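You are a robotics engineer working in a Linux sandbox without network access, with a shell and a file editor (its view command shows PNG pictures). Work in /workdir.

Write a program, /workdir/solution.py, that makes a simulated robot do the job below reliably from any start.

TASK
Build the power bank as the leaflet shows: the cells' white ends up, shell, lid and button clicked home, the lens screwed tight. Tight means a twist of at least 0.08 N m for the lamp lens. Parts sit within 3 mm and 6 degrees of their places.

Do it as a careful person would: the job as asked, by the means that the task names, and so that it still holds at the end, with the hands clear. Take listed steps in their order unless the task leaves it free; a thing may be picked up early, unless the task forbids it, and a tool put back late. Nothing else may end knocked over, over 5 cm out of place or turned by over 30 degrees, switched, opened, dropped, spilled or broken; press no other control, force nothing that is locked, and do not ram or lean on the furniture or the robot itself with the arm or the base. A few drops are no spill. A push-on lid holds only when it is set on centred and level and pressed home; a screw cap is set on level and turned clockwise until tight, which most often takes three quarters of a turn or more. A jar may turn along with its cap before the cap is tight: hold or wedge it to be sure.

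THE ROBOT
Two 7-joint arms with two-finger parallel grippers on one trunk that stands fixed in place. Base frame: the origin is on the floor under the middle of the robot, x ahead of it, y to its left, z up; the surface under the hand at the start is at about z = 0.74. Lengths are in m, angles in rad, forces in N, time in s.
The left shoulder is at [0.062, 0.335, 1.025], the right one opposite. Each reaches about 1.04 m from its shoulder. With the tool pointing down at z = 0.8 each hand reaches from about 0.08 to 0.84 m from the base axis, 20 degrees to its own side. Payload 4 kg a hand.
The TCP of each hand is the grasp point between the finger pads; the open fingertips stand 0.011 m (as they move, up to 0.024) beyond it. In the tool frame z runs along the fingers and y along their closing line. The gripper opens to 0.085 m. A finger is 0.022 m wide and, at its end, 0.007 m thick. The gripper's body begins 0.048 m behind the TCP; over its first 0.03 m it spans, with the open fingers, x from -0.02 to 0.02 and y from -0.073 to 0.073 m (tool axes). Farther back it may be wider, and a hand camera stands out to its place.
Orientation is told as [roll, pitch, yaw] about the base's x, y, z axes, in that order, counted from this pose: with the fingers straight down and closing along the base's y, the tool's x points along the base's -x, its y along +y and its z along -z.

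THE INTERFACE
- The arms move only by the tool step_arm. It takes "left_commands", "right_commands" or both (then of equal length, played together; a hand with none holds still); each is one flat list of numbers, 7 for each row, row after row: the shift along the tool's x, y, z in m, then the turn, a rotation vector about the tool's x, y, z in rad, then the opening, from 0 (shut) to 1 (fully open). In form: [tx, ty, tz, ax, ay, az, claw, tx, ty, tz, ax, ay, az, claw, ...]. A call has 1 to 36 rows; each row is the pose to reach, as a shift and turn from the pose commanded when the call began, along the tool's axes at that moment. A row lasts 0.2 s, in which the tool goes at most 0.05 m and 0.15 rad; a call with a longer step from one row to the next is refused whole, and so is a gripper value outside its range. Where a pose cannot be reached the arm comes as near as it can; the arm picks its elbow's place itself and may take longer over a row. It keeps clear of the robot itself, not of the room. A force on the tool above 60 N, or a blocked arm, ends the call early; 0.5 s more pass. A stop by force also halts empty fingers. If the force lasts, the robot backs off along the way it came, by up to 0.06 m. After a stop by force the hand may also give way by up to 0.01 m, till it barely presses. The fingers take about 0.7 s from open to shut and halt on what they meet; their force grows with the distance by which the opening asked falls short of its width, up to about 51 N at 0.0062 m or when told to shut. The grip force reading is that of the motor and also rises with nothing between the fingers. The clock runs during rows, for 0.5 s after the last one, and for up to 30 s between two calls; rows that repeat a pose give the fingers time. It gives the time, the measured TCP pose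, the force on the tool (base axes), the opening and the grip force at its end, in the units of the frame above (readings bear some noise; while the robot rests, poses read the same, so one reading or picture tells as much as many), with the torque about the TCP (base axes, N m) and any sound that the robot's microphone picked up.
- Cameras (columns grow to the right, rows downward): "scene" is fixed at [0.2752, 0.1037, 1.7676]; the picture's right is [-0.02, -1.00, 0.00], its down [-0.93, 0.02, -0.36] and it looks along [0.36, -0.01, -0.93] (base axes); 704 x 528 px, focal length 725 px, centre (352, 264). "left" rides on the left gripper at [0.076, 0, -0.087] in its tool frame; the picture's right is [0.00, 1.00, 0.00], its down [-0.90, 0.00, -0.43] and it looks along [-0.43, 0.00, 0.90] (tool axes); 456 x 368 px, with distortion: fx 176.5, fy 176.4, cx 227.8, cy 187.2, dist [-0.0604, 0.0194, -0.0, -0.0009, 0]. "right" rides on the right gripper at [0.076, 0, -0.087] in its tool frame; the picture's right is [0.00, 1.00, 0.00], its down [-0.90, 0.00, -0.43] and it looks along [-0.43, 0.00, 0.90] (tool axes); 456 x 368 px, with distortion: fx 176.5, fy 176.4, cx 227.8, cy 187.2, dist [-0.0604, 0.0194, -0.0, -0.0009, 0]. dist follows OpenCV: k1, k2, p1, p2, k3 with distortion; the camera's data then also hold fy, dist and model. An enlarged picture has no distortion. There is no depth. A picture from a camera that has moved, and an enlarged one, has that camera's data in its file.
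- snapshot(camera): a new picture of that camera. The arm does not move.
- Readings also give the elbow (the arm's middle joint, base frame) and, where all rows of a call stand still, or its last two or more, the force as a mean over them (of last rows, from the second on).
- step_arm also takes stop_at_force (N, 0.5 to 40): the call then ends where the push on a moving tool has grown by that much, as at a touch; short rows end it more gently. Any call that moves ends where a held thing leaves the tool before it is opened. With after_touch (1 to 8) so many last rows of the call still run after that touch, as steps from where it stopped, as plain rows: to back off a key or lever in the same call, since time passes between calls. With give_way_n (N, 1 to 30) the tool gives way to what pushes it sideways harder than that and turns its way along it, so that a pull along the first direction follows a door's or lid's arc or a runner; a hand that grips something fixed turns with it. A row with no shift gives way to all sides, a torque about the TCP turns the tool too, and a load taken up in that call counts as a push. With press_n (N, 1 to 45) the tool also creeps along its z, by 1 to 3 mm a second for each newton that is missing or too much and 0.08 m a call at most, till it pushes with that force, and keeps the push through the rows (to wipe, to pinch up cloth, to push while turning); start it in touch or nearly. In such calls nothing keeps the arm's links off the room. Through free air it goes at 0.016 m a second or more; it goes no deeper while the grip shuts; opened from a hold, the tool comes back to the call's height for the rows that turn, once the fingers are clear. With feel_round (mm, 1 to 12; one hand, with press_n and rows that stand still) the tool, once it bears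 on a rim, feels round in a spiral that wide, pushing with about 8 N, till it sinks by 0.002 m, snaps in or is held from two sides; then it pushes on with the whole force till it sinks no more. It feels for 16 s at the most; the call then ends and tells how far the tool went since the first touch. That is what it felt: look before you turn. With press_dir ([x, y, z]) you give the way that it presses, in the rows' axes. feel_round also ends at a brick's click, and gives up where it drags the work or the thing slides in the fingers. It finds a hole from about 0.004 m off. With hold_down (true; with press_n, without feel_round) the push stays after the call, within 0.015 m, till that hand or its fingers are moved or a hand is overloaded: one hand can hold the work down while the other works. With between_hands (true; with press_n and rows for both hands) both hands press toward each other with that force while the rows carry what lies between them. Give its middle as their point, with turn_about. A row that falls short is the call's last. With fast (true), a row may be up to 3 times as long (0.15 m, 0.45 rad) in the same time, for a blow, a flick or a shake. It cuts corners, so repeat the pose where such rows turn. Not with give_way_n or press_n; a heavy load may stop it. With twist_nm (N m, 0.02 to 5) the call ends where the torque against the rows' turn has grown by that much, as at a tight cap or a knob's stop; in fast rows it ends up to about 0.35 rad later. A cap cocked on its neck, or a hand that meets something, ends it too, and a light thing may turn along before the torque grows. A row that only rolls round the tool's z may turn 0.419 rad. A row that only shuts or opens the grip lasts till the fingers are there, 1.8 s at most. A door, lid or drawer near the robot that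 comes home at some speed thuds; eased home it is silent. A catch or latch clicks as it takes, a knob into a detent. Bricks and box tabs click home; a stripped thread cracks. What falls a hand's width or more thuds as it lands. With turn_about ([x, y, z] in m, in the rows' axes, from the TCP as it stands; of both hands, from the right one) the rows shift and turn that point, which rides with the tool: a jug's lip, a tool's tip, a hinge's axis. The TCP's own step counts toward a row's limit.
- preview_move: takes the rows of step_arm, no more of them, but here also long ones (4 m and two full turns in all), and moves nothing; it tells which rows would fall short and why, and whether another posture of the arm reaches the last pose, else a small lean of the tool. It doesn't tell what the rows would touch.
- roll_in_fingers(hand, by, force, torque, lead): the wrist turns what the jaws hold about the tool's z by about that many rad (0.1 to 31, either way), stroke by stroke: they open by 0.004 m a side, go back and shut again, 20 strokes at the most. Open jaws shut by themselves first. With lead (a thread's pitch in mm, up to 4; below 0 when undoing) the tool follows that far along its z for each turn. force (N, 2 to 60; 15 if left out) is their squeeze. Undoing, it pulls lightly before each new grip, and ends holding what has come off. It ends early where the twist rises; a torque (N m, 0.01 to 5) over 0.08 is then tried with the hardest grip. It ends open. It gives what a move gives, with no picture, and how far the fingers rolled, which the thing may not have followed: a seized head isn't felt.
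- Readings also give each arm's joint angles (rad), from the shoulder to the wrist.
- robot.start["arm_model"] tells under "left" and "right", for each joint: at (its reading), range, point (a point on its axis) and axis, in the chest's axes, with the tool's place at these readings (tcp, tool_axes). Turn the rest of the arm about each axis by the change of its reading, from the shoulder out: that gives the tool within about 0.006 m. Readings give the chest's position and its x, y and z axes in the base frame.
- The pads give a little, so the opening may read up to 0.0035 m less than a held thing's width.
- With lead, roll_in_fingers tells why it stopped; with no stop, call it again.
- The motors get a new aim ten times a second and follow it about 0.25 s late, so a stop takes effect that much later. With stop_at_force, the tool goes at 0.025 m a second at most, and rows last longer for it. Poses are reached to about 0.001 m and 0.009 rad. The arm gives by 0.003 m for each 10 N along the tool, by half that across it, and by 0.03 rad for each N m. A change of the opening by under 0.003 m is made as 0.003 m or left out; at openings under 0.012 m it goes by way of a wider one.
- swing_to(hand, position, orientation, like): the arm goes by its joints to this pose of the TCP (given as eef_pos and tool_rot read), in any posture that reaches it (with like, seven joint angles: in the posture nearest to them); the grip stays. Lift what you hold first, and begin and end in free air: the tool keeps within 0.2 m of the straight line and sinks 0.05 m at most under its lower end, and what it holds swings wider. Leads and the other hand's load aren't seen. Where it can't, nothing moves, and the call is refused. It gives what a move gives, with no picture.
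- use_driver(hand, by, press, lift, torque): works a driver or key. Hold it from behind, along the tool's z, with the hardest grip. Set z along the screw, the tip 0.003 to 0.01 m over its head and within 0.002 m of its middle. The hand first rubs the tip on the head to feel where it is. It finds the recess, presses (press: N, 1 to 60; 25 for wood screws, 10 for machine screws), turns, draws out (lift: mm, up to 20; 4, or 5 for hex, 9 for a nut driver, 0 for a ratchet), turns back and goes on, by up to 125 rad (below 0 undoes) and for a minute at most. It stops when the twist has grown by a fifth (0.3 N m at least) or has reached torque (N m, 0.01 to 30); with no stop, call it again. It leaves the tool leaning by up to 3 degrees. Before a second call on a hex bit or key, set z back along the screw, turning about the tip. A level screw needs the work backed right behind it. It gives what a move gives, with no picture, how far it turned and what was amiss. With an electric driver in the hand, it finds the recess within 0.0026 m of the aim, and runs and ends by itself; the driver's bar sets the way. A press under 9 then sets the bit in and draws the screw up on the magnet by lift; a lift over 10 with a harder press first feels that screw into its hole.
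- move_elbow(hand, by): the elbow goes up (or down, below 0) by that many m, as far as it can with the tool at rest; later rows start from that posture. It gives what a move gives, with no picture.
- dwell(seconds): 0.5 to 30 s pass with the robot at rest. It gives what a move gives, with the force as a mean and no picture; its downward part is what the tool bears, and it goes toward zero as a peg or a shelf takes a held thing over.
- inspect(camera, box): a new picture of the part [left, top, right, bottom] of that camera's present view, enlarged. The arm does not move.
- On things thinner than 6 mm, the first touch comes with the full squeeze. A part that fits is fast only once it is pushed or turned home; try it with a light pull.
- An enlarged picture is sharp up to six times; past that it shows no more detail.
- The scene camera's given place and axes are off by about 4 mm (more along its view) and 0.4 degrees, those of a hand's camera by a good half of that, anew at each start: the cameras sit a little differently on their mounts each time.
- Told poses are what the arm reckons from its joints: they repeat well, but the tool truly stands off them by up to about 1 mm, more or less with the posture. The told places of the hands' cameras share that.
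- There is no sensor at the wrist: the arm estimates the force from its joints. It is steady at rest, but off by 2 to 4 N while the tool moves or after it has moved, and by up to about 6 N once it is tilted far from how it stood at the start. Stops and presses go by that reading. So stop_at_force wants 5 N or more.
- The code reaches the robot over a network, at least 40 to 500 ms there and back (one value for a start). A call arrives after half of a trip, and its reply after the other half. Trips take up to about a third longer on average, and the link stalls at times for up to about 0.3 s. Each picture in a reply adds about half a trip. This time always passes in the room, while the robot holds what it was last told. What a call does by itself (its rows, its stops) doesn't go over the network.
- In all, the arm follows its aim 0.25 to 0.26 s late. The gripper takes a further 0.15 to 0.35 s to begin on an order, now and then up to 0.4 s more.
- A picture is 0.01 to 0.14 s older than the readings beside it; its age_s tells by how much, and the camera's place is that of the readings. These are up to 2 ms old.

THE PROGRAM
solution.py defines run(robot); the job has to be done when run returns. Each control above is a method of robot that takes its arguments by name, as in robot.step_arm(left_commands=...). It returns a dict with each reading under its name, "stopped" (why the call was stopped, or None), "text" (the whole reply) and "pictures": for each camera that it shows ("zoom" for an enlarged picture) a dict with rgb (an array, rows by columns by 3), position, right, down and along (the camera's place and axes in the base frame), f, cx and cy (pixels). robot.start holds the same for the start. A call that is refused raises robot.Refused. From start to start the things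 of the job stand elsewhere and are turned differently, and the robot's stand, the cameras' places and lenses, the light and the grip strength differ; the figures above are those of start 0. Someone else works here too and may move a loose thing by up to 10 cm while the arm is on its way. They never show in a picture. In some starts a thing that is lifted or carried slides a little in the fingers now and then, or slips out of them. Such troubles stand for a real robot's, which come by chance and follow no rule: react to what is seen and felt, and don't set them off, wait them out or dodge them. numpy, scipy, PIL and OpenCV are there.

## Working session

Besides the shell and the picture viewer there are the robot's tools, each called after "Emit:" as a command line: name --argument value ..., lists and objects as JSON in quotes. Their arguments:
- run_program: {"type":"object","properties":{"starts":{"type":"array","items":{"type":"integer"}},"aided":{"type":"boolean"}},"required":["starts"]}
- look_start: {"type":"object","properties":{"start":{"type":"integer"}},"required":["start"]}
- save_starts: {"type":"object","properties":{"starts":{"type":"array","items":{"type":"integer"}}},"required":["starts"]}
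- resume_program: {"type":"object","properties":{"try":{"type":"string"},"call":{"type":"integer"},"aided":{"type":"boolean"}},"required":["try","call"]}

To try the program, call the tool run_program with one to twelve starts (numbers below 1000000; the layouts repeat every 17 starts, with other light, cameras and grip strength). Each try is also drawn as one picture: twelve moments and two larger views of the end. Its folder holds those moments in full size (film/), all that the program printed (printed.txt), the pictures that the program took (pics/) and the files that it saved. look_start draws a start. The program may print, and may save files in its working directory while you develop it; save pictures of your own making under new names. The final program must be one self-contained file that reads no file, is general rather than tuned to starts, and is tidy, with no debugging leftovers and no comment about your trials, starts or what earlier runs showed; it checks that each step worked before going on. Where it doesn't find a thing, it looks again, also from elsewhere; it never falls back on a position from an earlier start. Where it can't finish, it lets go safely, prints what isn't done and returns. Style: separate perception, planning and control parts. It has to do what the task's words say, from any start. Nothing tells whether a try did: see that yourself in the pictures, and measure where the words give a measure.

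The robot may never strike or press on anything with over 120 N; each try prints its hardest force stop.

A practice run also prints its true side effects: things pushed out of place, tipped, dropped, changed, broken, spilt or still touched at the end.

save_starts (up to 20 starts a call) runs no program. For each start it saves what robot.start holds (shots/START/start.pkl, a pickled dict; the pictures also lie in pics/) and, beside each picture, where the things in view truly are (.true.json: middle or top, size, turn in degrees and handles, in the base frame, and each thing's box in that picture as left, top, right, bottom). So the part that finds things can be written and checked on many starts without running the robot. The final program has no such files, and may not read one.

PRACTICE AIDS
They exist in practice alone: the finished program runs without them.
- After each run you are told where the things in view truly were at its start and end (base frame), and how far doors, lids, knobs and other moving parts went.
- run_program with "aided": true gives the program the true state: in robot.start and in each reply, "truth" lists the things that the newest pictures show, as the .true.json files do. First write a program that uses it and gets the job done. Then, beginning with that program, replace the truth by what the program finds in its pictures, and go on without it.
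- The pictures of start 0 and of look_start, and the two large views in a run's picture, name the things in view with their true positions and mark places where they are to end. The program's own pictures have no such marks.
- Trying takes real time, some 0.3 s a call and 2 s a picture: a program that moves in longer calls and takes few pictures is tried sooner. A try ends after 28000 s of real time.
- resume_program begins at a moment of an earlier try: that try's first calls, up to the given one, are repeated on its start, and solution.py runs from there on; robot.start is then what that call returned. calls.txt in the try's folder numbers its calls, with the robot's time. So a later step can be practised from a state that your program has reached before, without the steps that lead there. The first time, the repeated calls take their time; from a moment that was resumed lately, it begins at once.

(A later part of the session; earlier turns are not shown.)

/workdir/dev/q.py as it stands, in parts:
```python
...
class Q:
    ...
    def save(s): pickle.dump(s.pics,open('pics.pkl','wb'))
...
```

Emit:
run_program --starts '[148,149,150,151,152,153,154,155,156,157,158,159]'

```text
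start 148: the program ran to its end; ended at 1308 s after 587 calls; force stops 0; side effects: none; picture: runs/044_start148/film.png
truly, at the start (base frame, m): lithium cell middle [0.541, -0.002, 0.778], turned -18.0 degrees; lithium cell middle [0.541, 0.282, 0.778], turned -13.0 degrees; lithium cell middle [0.554, 0.063, 0.778], turned 146.0 degrees; lithium cell middle [0.747, 0.134, 0.778], turned -54.0 degrees; lithium cell middle [0.8, -0.013, 0.778], turned -123.0 degrees; lithium cell middle [0.624, 0.351, 0.778], turned 83.0 degrees; contact cover middle [0.706, 0.265, 0.755], turned -65.0 degrees; charging board middle [0.735, -0.08, 0.759], turned -90.0 degrees; power bank shell middle [0.616, -0.044, 0.774], turned 36.0 degrees; power bank lid middle [0.764, -0.251, 0.756], turned -84.0 degrees; power button middle [0.483, -0.128, 0.747], turned 59.0 degrees; lamp lens middle [0.498, -0.07, 0.752], turned -42.0 degrees; cell holder middle [0.645, 0.08, 0.756], turned -90.0 degrees; green work mat middle [0.66, 0.08, 0.747], turned -90.0 degrees
truly, at the end (base frame, m): lithium cell middle [0.635, 0.08, 0.783], turned 24.0 degrees; lithium cell middle [0.658, 0.056, 0.783], turned -102.0 degrees; lithium cell middle [0.657, 0.08, 0.783], turned 145.0 degrees; lithium cell middle [0.657, 0.104, 0.783], turned -100.0 degrees; lithium cell middle [0.634, 0.104, 0.783], turned 171.0 degrees; lithium cell middle [0.635, 0.056, 0.783], turned 127.0 degrees; contact cover middle [0.646, 0.08, 0.818], turned -89.0 degrees; power bank shell middle [0.646, 0.08, 0.795], turned -90.0 degrees; power bank lid middle [0.646, 0.08, 0.838], turned -90.0 degrees; power button middle [0.646, 0.053, 0.844], turned 90.0 degrees; lamp lens middle [0.646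, 0.103, 0.852], turned -56.0 degrees; white plug middle [0.427, 0.669, 0.751], turned -90.0 degrees; mini computer middle [0.542, 0.697, 0.774], turned -90.0 degrees; white lead middle [0.334, 0.715, 0.749]; white plug middle [0.427, 0.761, 0.751], turned -90.0 degrees
button: it has slipped out of the fingers

start 149: the program ran to its end; ended at 842 s after 382 calls; force stops 0; side effects: none; picture: runs/044_start149/film.png
truly, at the start (base frame, m): lithium cell middle [0.491, 0.112, 0.778], turned -79.0 degrees; lithium cell middle [0.487, 0.338, 0.778], turned -4.0 degrees; lithium cell middle [0.499, 0.282, 0.778], turned -32.0 degrees; lithium cell middle [0.739, -0.026, 0.778], turned -148.0 degrees; lithium cell middle [0.68, 0.131, 0.778], turned 11.0 degrees; lithium cell middle [0.646, 0.361, 0.778], turned -17.0 degrees; contact cover middle [0.629, 0.228, 0.755], turned 167.0 degrees; charging board middle [0.685, -0.08, 0.759], turned -90.0 degrees; power bank shell middle [0.565, -0.085, 0.783], turned -94.0 degrees; power bank lid middle [0.704, -0.23, 0.756], turned -98.0 degrees; power button middle [0.433, -0.196, 0.747], turned 24.0 degrees; lamp lens middle [0.582, -0.239, 0.755], turned 85.0 degrees; cell holder middle [0.595, 0.08, 0.756], turned -90.0 degrees; green work mat middle [0.61, 0.08, 0.747], turned -90.0 degrees
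truly, at the end (base frame, m): lithium cell middle [0.584, 0.08, 0.783], turned -51.0 degrees; lithium cell middle [0.607, 0.104, 0.783], turned -95.0 degrees; lithium cell middle [0.607, 0.056, 0.783], turned -124.0 degrees; lithium cell middle [0.584, 0.056, 0.783], turned -101.0 degrees; lithium cell middle [0.607, 0.08, 0.783], turned -3.0 degrees; lithium cell middle [0.584, 0.104, 0.783], turned -69.0 degrees; contact cover middle [0.596, 0.08, 0.818], turned 90.0 degrees; charging board middle [0.596, 0.08, 0.825], turned -90.0 degrees; power bank shell middle [0.595, 0.08, 0.795], turned -90.0 degrees; power bank lid middle [0.595, 0.08, 0.838], turned -90.0 degrees; power button middle [0.595, 0.053, 0.844], turned -1.0 degrees; lamp lens middle [0.596, 0.103, 0.852], turned 103.0 degrees; mini computer middle [0.492, 0.697, 0.774], turned -90.0 degrees; white plug middle [0.377, 0.669, 0.751], turned -90.0 degrees; white lead middle [0.284, 0.715, 0.749]

start 150: the program ran to its end; ended at 1088 s after 470 calls; force stops 0; side effects: none; picture: runs/044_start150/film.png
truly, at the start (base frame, m): lithium cell middle [0.552, -0.006, 0.778], turned -75.0 degrees; lithium cell middle [0.527, 0.423, 0.778], turned 75.0 degrees; lithium cell middle [0.592, 0.279, 0.778], turned 23.0 degrees; lithium cell middle [0.769, 0.194, 0.778], turned -159.0 degrees; lithium cell middle [0.71, 0.212, 0.778], turned 3.0 degrees; lithium cell middle [0.683, 0.447, 0.778], turned 127.0 degrees; contact cover middle [0.702, 0.301, 0.755], turned 154.0 degrees; charging board middle [0.735, -0.03, 0.759], turned -90.0 degrees; power bank shell middle [0.645, 0.009, 0.774], turned 40.0 degrees; power bank lid middle [0.653, -0.203, 0.756], turned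 -170.0 degrees; power button middle [0.511, -0.176, 0.753], turned 51.0 degrees; lamp lens middle [0.781, -0.152, 0.755], turned 78.0 degrees; cell holder middle [0.645, 0.13, 0.756], turned -90.0 degrees; green work mat middle [0.66, 0.13, 0.747], turned -90.0 degrees
truly, at the end (base frame, m): lithium cell middle [0.634, 0.13, 0.783], turned -38.0 degrees; lithium cell middle [0.657, 0.106, 0.783], turned -34.0 degrees; lithium cell middle [0.657, 0.13, 0.783], turned 20.0 degrees; lithium cell middle [0.634, 0.106, 0.783], turned -114.0 degrees; lithium cell middle [0.657, 0.153, 0.783], turned -84.0 degrees; lithium cell middle [0.634, 0.154, 0.783], turned 72.0 degrees; contact cover middle [0.646, 0.13, 0.818], turned 89.0 degrees; charging board middle [0.646, 0.129, 0.825], turned -90.0 degrees; power bank shell middle [0.645, 0.13, 0.795], turned -91.0 degrees; power bank lid middle [0.645, 0.13, 0.838], turned -91.0 degrees; power button middle [0.645, 0.103, 0.844], turned 89.0 degrees; lamp lens middle [0.646, 0.153, 0.852], turned 125.0 degrees; mini computer middle [0.542, 0.747, 0.774], turned -90.0 degrees
cell: the fingers did not get hold of the cell

start 151: the program ran to its end; ended at 682 s after 328 calls; force stops 0; side effects: none; picture: runs/044_start151/film.png
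truly, at the start (base frame, m): lithium cell middle [0.537, 0.335, 0.778], turned 72.0 degrees; lithium cell middle [0.49, 0.164, 0.778], turned -136.0 degrees; lithium cell middle [0.491, 0.093, 0.778], turned 50.0 degrees; lithium cell middle [0.686, -0.029, 0.778], turned -48.0 degrees; lithium cell middle [0.638, 0.101, 0.778], turned -133.0 degrees; lithium cell middle [0.738, 0.278, 0.778], turned 12.0 degrees; contact cover middle [0.677, 0.245, 0.755], turned 76.0 degrees; charging board middle [0.685, -0.13, 0.759], turned -90.0 degrees; power bank shell middle [0.576, -0.147, 0.774], turned -140.0 degrees; power bank lid middle [0.697, -0.309, 0.755], turned 154.0 degrees; power button middle [0.469, -0.193, 0.753], turned -161.0 degrees; lamp lens middle [0.584, -0.266, 0.755], turned -24.0 degrees; cell holder middle [0.595, 0.03, 0.756], turned -90.0 degrees; green work mat middle [0.61, 0.03, 0.747], turned -90.0 degrees; power bank leaflet middle [0.89, -0.02, 0.873], turned -90.0 degrees
truly, at the end (base frame, m): lithium cell middle [0.584, 0.006, 0.783], turned 117.0 degrees; lithium cell middle [0.584, 0.03, 0.783], turned -120.0 degrees; lithium cell middle [0.607, 0.03, 0.783], turned 52.0 degrees; lithium cell middle [0.608, 0.054, 0.783], turned 12.0 degrees; lithium cell middle [0.585, 0.054, 0.783], turned -149.0 degrees; lithium cell middle [0.607, 0.006, 0.783], turned -77.0 degrees; contact cover middle [0.596, 0.03, 0.818], turned -90.0 degrees; charging board middle [0.596, 0.03, 0.825], turned -90.0 degrees; power bank shell middle [0.596, 0.03, 0.795], turned 90.0 degrees; power bank lid middle [0.596, 0.03, 0.838], turned -90.0 degrees; power button middle [0.596, 0.003, 0.844], turned 180.0 degrees; lamp lens middle [0.596,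 0.053, 0.852], turned -8.0 degrees; mini computer middle [0.492, 0.647, 0.774], turned -90.0 degrees; white plug middle [0.377, 0.619, 0.751], turned -90.0 degrees; white plug middle [0.377, 0.711, 0.751], turned -90.0 degrees; white lead middle [0.284, 0.665, 0.749]

start 152: the program ran to its end; ended at 865 s after 406 calls; force stops 0; side effects: none; picture: runs/044_start152/film.png
truly, at the start (base frame, m): lithium cell middle [0.532, 0.084, 0.778], turned -149.0 degrees; lithium cell middle [0.515, 0.357, 0.778], turned -29.0 degrees; lithium cell middle [0.503, 0.302, 0.778], turned -84.0 degrees; lithium cell middle [0.676, 0.027, 0.778], turned -48.0 degrees; lithium cell middle [0.717, 0.076, 0.778], turned 125.0 degrees; lithium cell middle [0.715, 0.264, 0.778], turned -146.0 degrees; contact cover middle [0.654, 0.246, 0.755], turned -109.0 degrees; charging board middle [0.685, -0.13, 0.759], turned -90.0 degrees; power bank shell middle [0.582, -0.126, 0.774], turned -67.0 degrees; power bank lid middle [0.693, -0.278, 0.756], turned 42.0 degrees; power button middle [0.475, -0.257, 0.753], turned 164.0 degrees; lamp lens middle [0.502, -0.098, 0.755], turned 29.0 degrees; cell holder middle [0.595, 0.03, 0.756], turned -90.0 degrees; green work mat middle [0.61, 0.03, 0.747], turned -90.0 degrees
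truly, at the end (base frame, m): lithium cell middle [0.608, 0.054, 0.783], turned 151.0 degrees; lithium cell middle [0.608, 0.007, 0.783], turned -118.0 degrees; lithium cell middle [0.585, 0.054, 0.783], turned -128.0 degrees; lithium cell middle [0.584, 0.03, 0.783], turned -20.0 degrees; lithium cell middle [0.607, 0.03, 0.783], turned -176.0 degrees; contact cover middle [0.596, 0.03, 0.818], turned 90.0 degrees; charging board middle [0.596, 0.03, 0.825], turned -90.0 degrees; power bank shell middle [0.596, 0.03, 0.795], turned -90.0 degrees; power bank lid middle [0.596, 0.03, 0.838], turned -90.0 degrees; power button middle [0.596, 0.003, 0.844], turned 180.0 degrees; lamp lens middle [0.596, 0.053, 0.852], turned 46.0 degrees; mini computer middle [0.492, 0.647, 0.774], turned -90.0 degrees; white plug middle [0.377, 0.619, 0.751], turned -90.0 degrees; white plug middle [0.377, 0.711, 0.751], turned -90.0 degrees; white lead middle [0.284, 0.665, 0.749]
cell: stopped in row 4 (left hand): the held thing left the tool; the commanded pose is now the measured one
lid: stopped in row 12 (right hand): the held thing left the tool; the commanded pose is now the measured one

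start 153: the program ran to its end; ended at 854 s after 416 calls; force stops 0; side effects: none; picture: runs/044_start153/film.png
truly, at the start (base frame, m): lithium cell middle [0.587, 0.458, 0.778], turned -87.0 degrees; lithium cell middle [0.518, -0.009, 0.778], turned -137.0 degrees; lithium cell middle [0.522, 0.434, 0.778], turned 77.0 degrees; lithium cell middle [0.616, 0.251, 0.778], turned -112.0 degrees; lithium cell middle [0.742, 0.118, 0.778], turned -96.0 degrees; lithium cell middle [0.694, 0.437, 0.778], turned 158.0 degrees; contact cover middle [0.74, 0.315, 0.755], turned -104.0 degrees; charging board middle [0.735, -0.03, 0.759], turned -90.0 degrees; power bank shell middle [0.615, -0.035, 0.783], turned -94.0 degrees; power bank lid middle [0.758, -0.204, 0.756], turned 164.0 degrees; power button middle [0.523, -0.179, 0.753], turned -148.0 degrees; lamp lens middle [0.644, -0.192, 0.755], turned -164.0 degrees; cell holder middle [0.645, 0.13, 0.756], turned -90.0 degrees; green work mat middle [0.66, 0.13, 0.747], turned -90.0 degrees
truly, at the end (base frame, m): lithium cell middle [0.657, 0.153, 0.783], turned 170.0 degrees; lithium cell middle [0.634, 0.129, 0.783], turned -107.0 degrees; lithium cell middle [0.658, 0.105, 0.783], turned -28.0 degrees; lithium cell middle [0.658, 0.129, 0.783], turned -113.0 degrees; lithium cell middle [0.634, 0.153, 0.783], turned 99.0 degrees; contact cover middle [0.646, 0.129, 0.818], turned 90.0 degrees; charging board middle [0.646, 0.129, 0.825], turned -90.0 degrees; power bank shell middle [0.646, 0.13, 0.795], turned -90.0 degrees; power bank lid middle [0.646, 0.13, 0.838], turned -90.0 degrees; power button middle [0.646, 0.103, 0.844], turned -90.0 degrees; lamp lens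 middle [0.646, 0.153, 0.852], turned -117.0 degrees; white plug middle [0.427, 0.719, 0.751], turned -90.0 degrees; mini computer middle [0.542, 0.747, 0.774], turned -90.0 degrees; white lead middle [0.334, 0.765, 0.749]; white plug middle [0.427, 0.811, 0.751], turned -90.0 degrees

start 154: the program ran to its end; ended at 1047 s after 446 calls; force stops 0; side effects: none; picture: runs/044_start154/film.png
truly, at the start (base frame, m): lithium cell middle [0.606, 0.177, 0.778], turned 77.0 degrees; lithium cell middle [0.587, 0.121, 0.778], turned 165.0 degrees; lithium cell middle [0.5, 0.356, 0.772], turned 136.0 degrees; lithium cell middle [0.731, 0.006, 0.778], turned -134.0 degrees; lithium cell middle [0.747, 0.095, 0.778], turned 179.0 degrees; lithium cell middle [0.695, 0.339, 0.778], turned 107.0 degrees; contact cover middle [0.769, 0.199, 0.755], turned 44.0 degrees; charging board middle [0.735, -0.08, 0.759], turned -90.0 degrees; power bank shell middle [0.615, -0.085, 0.783], turned -94.0 degrees; power bank lid middle [0.744, -0.215, 0.756], turned 168.0 degrees; power button middle [0.532, -0.259, 0.747], turned 67.0 degrees; lamp lens middle [0.553, 0.064, 0.755], turned -152.0 degrees; cell holder middle [0.645, 0.08, 0.756], turned -90.0 degrees; green work mat middle [0.66, 0.08, 0.747], turned -90.0 degrees
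truly, at the end (base frame, m): lithium cell middle [0.657, 0.056, 0.783], turned 1.0 degrees; lithium cell middle [0.635, 0.081, 0.783], turned -165.0 degrees; lithium cell middle [0.657, 0.08, 0.783], turned 110.0 degrees; lithium cell middle [0.657, 0.104, 0.783], turned 105.0 degrees; lithium cell middle [0.634, 0.104, 0.783], turned 62.0 degrees; contact cover middle [0.646, 0.08, 0.818], turned -90.0 degrees; charging board middle [0.646, 0.081, 0.825], turned -90.0 degrees; power bank shell middle [0.646, 0.08, 0.795], turned -90.0 degrees; power bank lid middle [0.646, 0.08, 0.838], turned -90.0 degrees; power button middle [0.646, 0.053, 0.844], turned 180.0 degrees; lamp lens middle [0.646, 0.103, 0.852], turned -150.0 degrees; mini computer middle [0.542, 0.697, 0.774], turned -90.0 degrees

start 155: the program ran to its end; ended at 1175 s after 504 calls; force stops 0; side effects: none; picture: runs/044_start155/film.png
truly, at the start (base frame, m): lithium cell middle [0.428, 0.212, 0.749], turned -91.0 degrees; lithium cell middle [0.51, -0.149, 0.778], turned 161.0 degrees; lithium cell middle [0.484, 0.054, 0.778], turned 152.0 degrees; lithium cell middle [0.75, 0.042, 0.778], turned 120.0 degrees; lithium cell middle [0.621, 0.121, 0.778], turned -26.0 degrees; lithium cell middle [0.632, 0.228, 0.778], turned -99.0 degrees; contact cover middle [0.707, -0.049, 0.755], turned -39.0 degrees; charging board middle [0.685, -0.23, 0.759], turned -90.0 degrees; power bank shell middle [0.611, -0.283, 0.774], turned 96.0 degrees; power bank lid middle [0.629, -0.403, 0.756], turned -37.0 degrees; power button middle [0.48, -0.301, 0.753], turned 157.0 degrees; lamp lens middle [0.531, -0.078, 0.755], turned 40.0 degrees; cell holder middle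 [0.595, -0.07, 0.756], turned -90.0 degrees; green work mat middle [0.61, -0.07, 0.747], turned -90.0 degrees; power bank leaflet middle [0.877, -0.14, 0.873], turned -90.0 degrees
truly, at the end (base frame, m): lithium cell middle [0.585, -0.046, 0.783], turned 72.0 degrees; lithium cell middle [0.607, -0.07, 0.783], turned 163.0 degrees; lithium cell middle [0.584, -0.07, 0.783], turned 107.0 degrees; lithium cell middle [0.607, -0.046, 0.783], turned 56.0 degrees; lithium cell middle [0.607, -0.093, 0.783], turned 2.0 degrees; lithium cell middle [0.584, -0.093, 0.783], turned -39.0 degrees; contact cover middle [0.596, -0.07, 0.818], turned 90.0 degrees; charging board middle [0.596, -0.07, 0.825], turned -90.0 degrees; power bank shell middle [0.596, -0.07, 0.795], turned 90.0 degrees; power bank lid middle [0.596, -0.07, 0.838], turned -90.0 degrees; power button middle [0.596, -0.097, 0.844], turned 179.0 degrees; lamp lens middle [0.596, -0.047, 0.852], turned 50.0 degrees; mini computer middle [0.492, 0.547, 0.774], turned -90.0 degrees; white plug middle [0.377, 0.519, 0.751], turned -90.0 degrees; white lead middle [0.284, 0.565, 0.749]; brown work mat middle [0.38, 0.775, 0.747], turned -90.0 degrees
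cell: stopped in row 9 (left hand): the held thing left the tool; the commanded pose is now the measured one

start 156: the program ran to its end; ended at 897 s after 428 calls; force stops 0; side effects: none; picture: runs/044_start156/film.png
truly, at the start (base frame, m): lithium cell middle [0.463, 0.356, 0.778], turned -162.0 degrees; lithium cell middle [0.53, 0.448, 0.778], turned -130.0 degrees; lithium cell middle [0.532, 0.191, 0.778], turned -20.0 degrees; lithium cell middle [0.706, 0.095, 0.778], turned -45.0 degrees; lithium cell middle [0.667, 0.251, 0.778], turned 96.0 degrees; lithium cell middle [0.706, 0.383, 0.778], turned 11.0 degrees; contact cover middle [0.732, 0.274, 0.755], turned 83.0 degrees; charging board middle [0.685, -0.03, 0.759], turned -90.0 degrees; power bank shell middle [0.565, -0.08, 0.774], turned 135.0 degrees; power bank lid middle [0.719, -0.167, 0.756], turned -166.0 degrees; power button middle [0.45, -0.139, 0.749], turned -113.0 degrees; lamp lens middle [0.606, -0.212, 0.752], turned 45.0 degrees; cell holder middle [0.595, 0.13, 0.756], turned -90.0 degrees; green work mat middle [0.61, 0.13, 0.747], turned -90.0 degrees
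truly, at the end (base frame, m): lithium cell middle [0.584, 0.13, 0.783], turned -161.0 degrees; lithium cell middle [0.584, 0.105, 0.783], turned -100.0 degrees; lithium cell middle [0.585, 0.153, 0.783], turned -51.0 degrees; lithium cell middle [0.607, 0.129, 0.783], turned 84.0 degrees; lithium cell middle [0.608, 0.105, 0.783], turned -79.0 degrees; contact cover middle [0.596, 0.129, 0.818], turned -90.0 degrees; charging board middle [0.596, 0.129, 0.825], turned -90.0 degrees; power bank shell middle [0.596, 0.13, 0.795], turned -90.0 degrees; power bank lid middle [0.596, 0.13, 0.838], turned -90.0 degrees; power button middle [0.596, 0.103, 0.844], turned 180.0 degrees; lamp lens middle [0.596, 0.153, 0.852], turned 17.0 degrees; mini computer middle [0.492, 0.747, 0.774], turned -90.0 degrees; white plug middle [0.377, 0.719, 0.751], turned -90.0 degrees; white lead middle [0.284, 0.765, 0.749]; white plug middle [0.377, 0.811, 0.751], turned -90.0 degrees

start 157: the program ran to its end; ended at 942 s after 433 calls; force stops 0; side effects: none; picture: runs/044_start157/film.png
truly, at the start (base frame, m): lithium cell middle [0.546, -0.153, 0.778], turned 162.0 degrees; lithium cell middle [0.576, 0.231, 0.778], turned 134.0 degrees; lithium cell middle [0.576, 0.016, 0.778], turned -45.0 degrees; lithium cell middle [0.719, -0.105, 0.778], turned 100.0 degrees; lithium cell middle [0.684, 0.09, 0.778], turned 14.0 degrees; lithium cell middle [0.666, 0.266, 0.778], turned 144.0 degrees; contact cover middle [0.753, 0.06, 0.755], turned 167.0 degrees; charging board middle [0.735, -0.18, 0.759], turned -90.0 degrees; power bank shell middle [0.624, -0.134, 0.774], turned -82.0 degrees; power bank lid middle [0.731, -0.346, 0.756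], turned -118.0 degrees; power button middle [0.541, -0.367, 0.747], turned -167.0 degrees; lamp lens middle [0.582, -0.317, 0.755], turned 116.0 degrees; cell holder middle [0.645, -0.02, 0.756], turned -90.0 degrees; green work mat middle [0.66, -0.02, 0.747], turned -90.0 degrees; power bank leaflet middle [0.925, -0.006, 0.873], turned -90.0 degrees
truly, at the end (base frame, m): lithium cell middle [0.657, -0.019, 0.783], turned 179.0 degrees; lithium cell middle [0.656, 0.005, 0.783], turned 59.0 degrees; lithium cell middle [0.657, -0.043, 0.783], turned 14.0 degrees; lithium cell middle [0.634, -0.02, 0.783], turned 30.0 degrees; lithium cell middle [0.633, 0.004, 0.783], turned 99.0 degrees; contact cover middle [0.646, -0.02, 0.818], turned 91.0 degrees; charging board middle [0.646, -0.02, 0.825], turned -89.0 degrees; power bank shell middle [0.645, -0.02, 0.795], turned 91.0 degrees; power bank lid middle [0.645, -0.02, 0.838], turned -89.0 degrees; power button middle [0.646, -0.047, 0.844], turned -179.0 degrees; lamp lens middle [0.645, 0.003, 0.852], turned 150.0 degrees; mini computer middle [0.542, 0.597, 0.774], turned -90.0 degrees; brown work mat middle [0.43, 0.825, 0.747], turned -90.0 degrees

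start 158: the program ran to its end; ended at 981 s after 469 calls; force stops 0; side effects: none; picture: runs/044_start158/film.png
truly, at the start (base frame, m): lithium cell middle [0.502, 0.219, 0.778], turned 95.0 degrees; lithium cell middle [0.428, 0.482, 0.749], turned 83.0 degrees; lithium cell middle [0.47, 0.344, 0.778], turned -174.0 degrees; lithium cell middle [0.752, -0.026, 0.778], turned -47.0 degrees; lithium cell middle [0.632, 0.039, 0.778], turned 99.0 degrees; lithium cell middle [0.716, 0.386, 0.778], turned 79.0 degrees; contact cover middle [0.718, 0.159, 0.755], turned 121.0 degrees; charging board middle [0.685, -0.03, 0.759], turned -90.0 degrees; power bank shell middle [0.565, -0.035, 0.783], turned -94.0 degrees; power bank lid middle [0.74, -0.173, 0.756], turned -172.0 degrees; power button middle [0.507, -0.106, 0.753], turned 71.0 degrees; lamp lens middle [0.496, 0.076, 0.755], turned 90.0 degrees; cell holder middle [0.595, 0.13, 0.756], turned -90.0 degrees; green work mat middle [0.61, 0.13, 0.747], turned -90.0 degrees; power bank leaflet middle [0.875, 0.13, 0.873], turned -90.0 degrees
truly, at the end (base frame, m): lithium cell middle [0.607, 0.154, 0.783], turned 20.0 degrees; lithium cell middle [0.585, 0.154, 0.783], turned -57.0 degrees; lithium cell middle [0.584, 0.13, 0.783], turned -172.0 degrees; lithium cell middle [0.584, 0.106, 0.783], turned 30.0 degrees; lithium cell middle [0.607, 0.13, 0.783], turned 112.0 degrees; lithium cell middle [0.607, 0.106, 0.783], turned -14.0 degrees; contact cover middle [0.596, 0.13, 0.818], turned 90.0 degrees; charging board middle [0.596, 0.13, 0.825], turned -90.0 degrees; power bank shell middle [0.596, 0.13, 0.795], turned -90.0 degrees; power bank lid middle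 [0.596, 0.13, 0.838], turned -90.0 degrees; power button middle [0.596, 0.103, 0.844], turned 90.0 degrees; lamp lens middle [0.596, 0.153, 0.852], turned 90.0 degrees; mini computer middle [0.492, 0.747, 0.774], turned -90.0 degrees; white plug middle [0.377, 0.719, 0.751], turned -90.0 degrees
cell: the fingers did not get hold of the cell

start 159: the program ran to its end; ended at 1135 s after 456 calls; force stops 0; side effects: none; picture: runs/044_start159/film.png
truly, at the start (base frame, m): lithium cell middle [0.547, -0.056, 0.778], turned 27.0 degrees; lithium cell middle [0.562, 0.448, 0.749], turned 4.0 degrees; lithium cell middle [0.527, 0.248, 0.778], turned 72.0 degrees; lithium cell middle [0.712, 0.001, 0.778], turned 148.0 degrees; lithium cell middle [0.673, 0.237, 0.778], turned 149.0 degrees; lithium cell middle [0.626, 0.349, 0.778], turned -25.0 degrees; contact cover middle [0.753, 0.27, 0.755], turned 99.0 degrees; charging board middle [0.735, -0.08, 0.759], turned -90.0 degrees; power bank shell middle [0.635, -0.044, 0.774], turned -157.0 degrees; power bank lid middle [0.79, -0.257, 0.755], turned 160.0 degrees; power button middle [0.529, -0.205, 0.753], turned 35.0 degrees; lamp lens middle [0.679, -0.226, 0.755], turned 148.0 degrees; cell holder middle [0.645, 0.08, 0.756], turned -90.0 degrees; green work mat middle [0.66, 0.08, 0.747], turned -90.0 degrees
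truly, at the end (base frame, m): lithium cell middle [0.634, 0.08, 0.783], turned 57.0 degrees; lithium cell middle [0.634, 0.104, 0.783], turned -131.0 degrees; lithium cell middle [0.657, 0.056, 0.783], turned -4.0 degrees; lithium cell middle [0.634, 0.056, 0.783], turned -140.0 degrees; lithium cell middle [0.657, 0.08, 0.783], turned 134.0 degrees; lithium cell middle [0.657, 0.104, 0.783], turned -116.0 degrees; contact cover middle [0.646, 0.08, 0.818], turned 90.0 degrees; charging board middle [0.646, 0.079, 0.825], turned -90.0 degrees; power bank shell middle [0.645, 0.08, 0.795], turned 90.0 degrees; power bank lid middle [0.645, 0.08, 0.838], turned -90.0 degrees; power button middle [0.645, 0.053, 0.844], turned 89.0 degrees; lamp lens middle [0.645, 0.103, 0.852], turned 180.0 degrees; white plug middle [0.427, 0.669, 0.751], turned -90.0 degrees; mini computer middle [0.542, 0.697, 0.774], turned -90.0 degrees; white lead middle [0.334, 0.715, 0.749]; white plug middle [0.427, 0.761, 0.751], turned -90.0 degrees
```

```bash
cd /workdir; grep -n "_log\|trace" solution.py | cut -c1-120; python3 tmp/inside.py '044_*'; head -c 600 runs/044_start148/calls.txt; ls runs/044_start148 runs/044_start148/film
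```

```text
782:    best = max(poses, key=lambda other: np.trace(other[:3, :3].T @ pose[:3, :3]))
959:def colour_logs(view, blur):
976:    red, green, blue = colour_logs(view, 1.0)
1014:    red, green, blue = logs = colour_logs(view, 0.7 * MM * scale)
1 3.9 s swing_to
2 5.6 s step_arm
3 5.8 s inspect
4 6.4 s inspect
5 10.4 s swing_to
6 12.0 s step_arm
7 12.2 s inspect
8 12.8 s inspect
9 14.3 s step_arm
10 15.9 s swing_to
11 18.8 s step_arm
12 20.3 s step_arm
13 20.4 s inspect
14 20.8 s inspect
15 21.3 s inspect
16 23.5 s inspect
17 26.5 s inspect
18 33.7 s step_arm
19 35.2 s step_arm
20 35.4 s inspect
21 35.7 s inspect
22 36.3 s inspect
23 37.0 s inspect
24 37.4 s inspect
25 37.8 s inspect
26 38.9 s inspect
27 42.4 s step_arm
28 45.1 s swing_to
29 48.8 s step_arm
30 50.3 s step_arm
31 50.4 s inspect
32 50.8 s inspect
33 52.4 s inspect
34 54runs/044_start148:
calls.txt
film
film.png
pics
printed.txt
solution.py

runs/044_start148/film:
00_0s.png
01_39s.png
02_91s.png
03_137s.png
04_201s.png
05_282s.png
06_436s.png
07_613s.png
08_761s.png
09_937s.png
10_1159s.png
11_1308s.png
```

View /workdir/tmp/a.png

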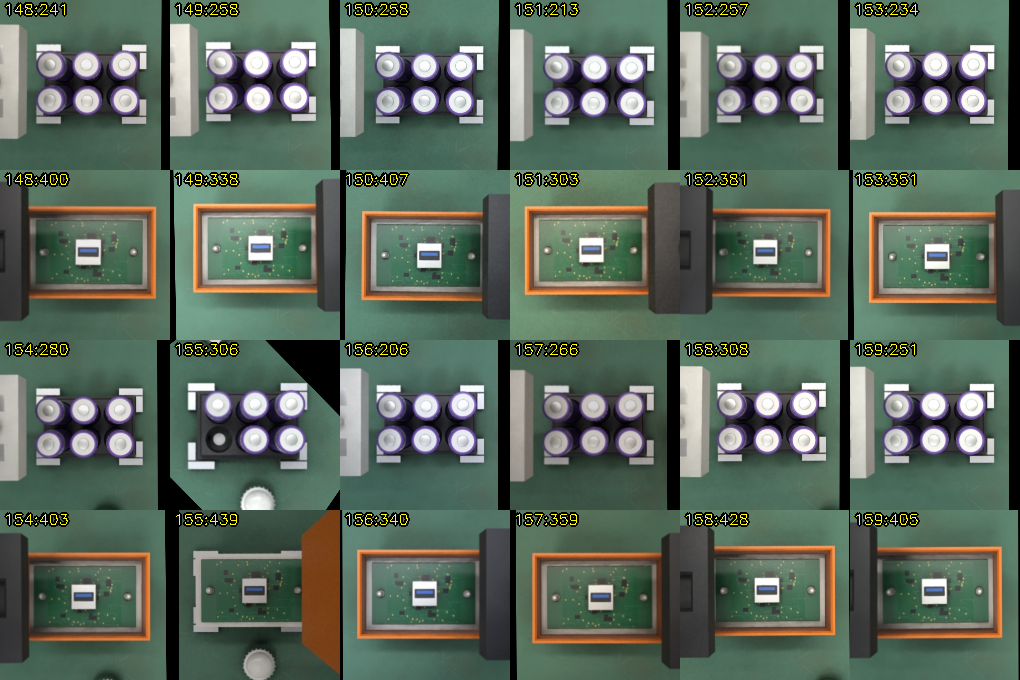

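```bash
cd /workdir && cat tmp/pics.py | head -20; ls runs/044_start155/pics | awk -F_ '$1>=306 && $1<=400' | grep -v json | tr '\n' ' '; python3 tmp/pics.py 044_start155 340 385
```

```text
# pics.py RUN from to [ncols] : montage of a plain run's own pictures
import sys,glob,os,numpy as np,cv2
from PIL import Image
run,a,b=sys.argv[1],int(sys.argv[2]),int(sys.argv[3]); nc=int(sys.argv[4]) if len(sys.argv)>4 else 6
fs=[f for f in sorted(glob.glob('/workdir/runs/%s/pics/*zoom.png'%run),key=lambda p:int(os.path.basename(p).split('_')[0])) if a<=int(os.path.basename(f).split('_')[0])<=b]
W,H=182,148; out=Image.new('RGB',(W*nc,H*((len(fs)+nc-1)//nc)))
for k,f in enumerate(fs):
    im=np.array(Image.open(f).convert('RGB').resize((W,H),Image.LANCZOS)); t=os.path.basename(f)[:-9]
    cv2.putText(im,t,(3,14),0,.5,(0,0,0),3); cv2.putText(im,t,(3,14),0,.5,(255,255,0),1); out.paste(Image.fromarray(im),(k%nc*W,k//nc*H))
out.save(sys.argv[5] if len(sys.argv)>5 else '/workdir/tmp/a.png'); print(len(fs))
306_zoom.png 309_zoom.png 314_zoom.png 320_zoom.png 321_zoom.png 322_zoom.png 323_zoom.png 324_zoom.png 331_zoom.png 334_zoom.png 340_zoom.png 343_zoom.png 344_zoom.png 351_zoom.png 352_zoom.png 361_zoom.png 362_zoom.png 369_zoom.png 372_zoom.png 378_zoom.png 382_zoom.png 383_zoom.png 390_zoom.png 391_zoom.png 400_zoom.png 12
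```

View /workdir/tmp/a.png

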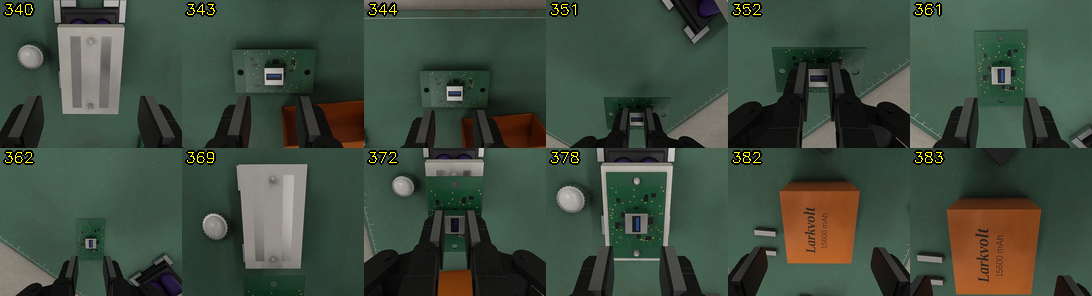

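View /workdir/runs/044_start148/film.png

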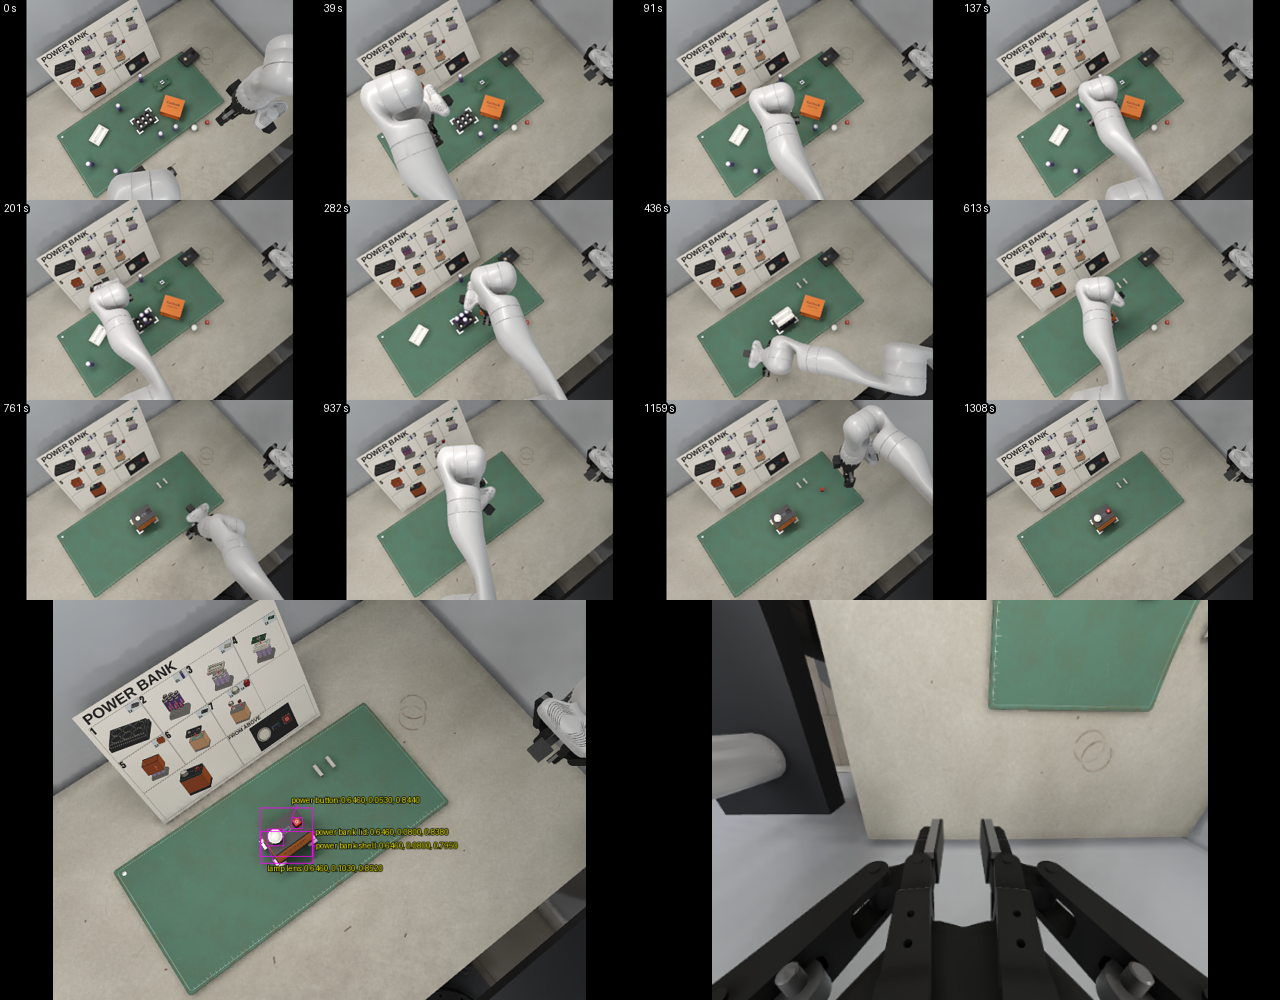

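```bash
cd /workdir && python3 tmp/pics.py 044_start155 296 334 && python3 tmp/pics.py 044_start148 430 587 9 tmp/b.png
```

```text
12
38
```

View /workdir/tmp/a.png

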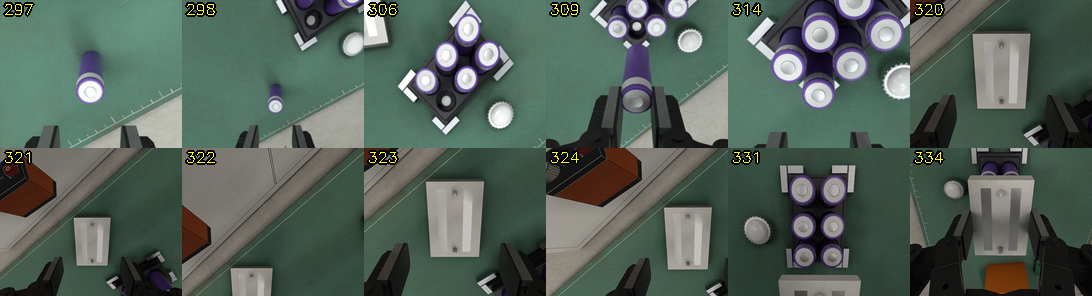

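View /workdir/tmp/b.png

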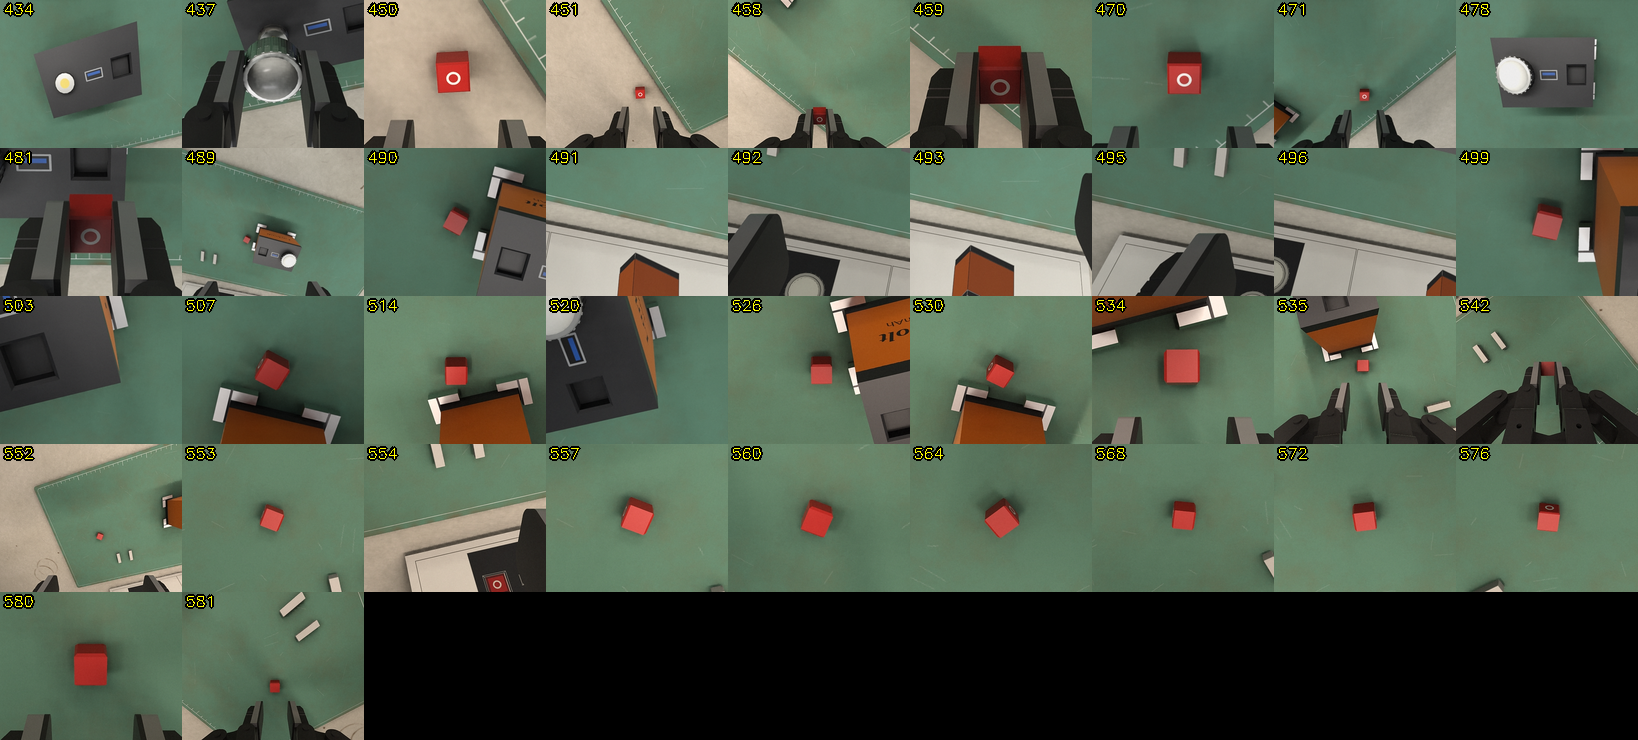

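```bash
cd /workdir && cat > tmp/ends.py <<'EOF'
# ends.py 'RUN_*' : crops of the finished build in the last film frame
import sys,glob,numpy as np,cv2
from PIL import Image
rs=sorted(glob.glob('/workdir/runs/'+sys.argv[1])); out=Image.new('RGB',(6*200,200*((len(rs)+5)//6)))
for k,r in enumerate(rs):
    im=np.array(Image.open(sorted(glob.glob(r+'/film/*.png'))[-1]).convert('RGB')); f=im.astype(float)
    green=cv2.morphologyEx(np.uint8((f[...,1]>1.2*f[...,0])&(f[...,1]>f[...,2])),cv2.MORPH_OPEN,np.ones((3,3)))
    n,l,st,c=cv2.connectedComponentsWithStats(green); b=1+st[1:,4].argmax()
    x,y=map(int,cv2.minAreaRect(np.argwhere(l==b)[:,::-1].astype(np.float32))[0]); h=im.shape[0]//9
    t=np.array(Image.fromarray(im).crop((x-h,y-h-4,x+h,y+h-4)).resize((200,200),Image.LANCZOS)); s=r.split('start')[1]
    cv2.putText(t,s,(3,14),0,.5,(255,255,0),1); out.paste(Image.fromarray(t),(k%6*200,k//6*200))
out.save('/workdir/tmp/a.png')
EOF
python3 tmp/ends.py '044_*'
```

```text
(no output)
```

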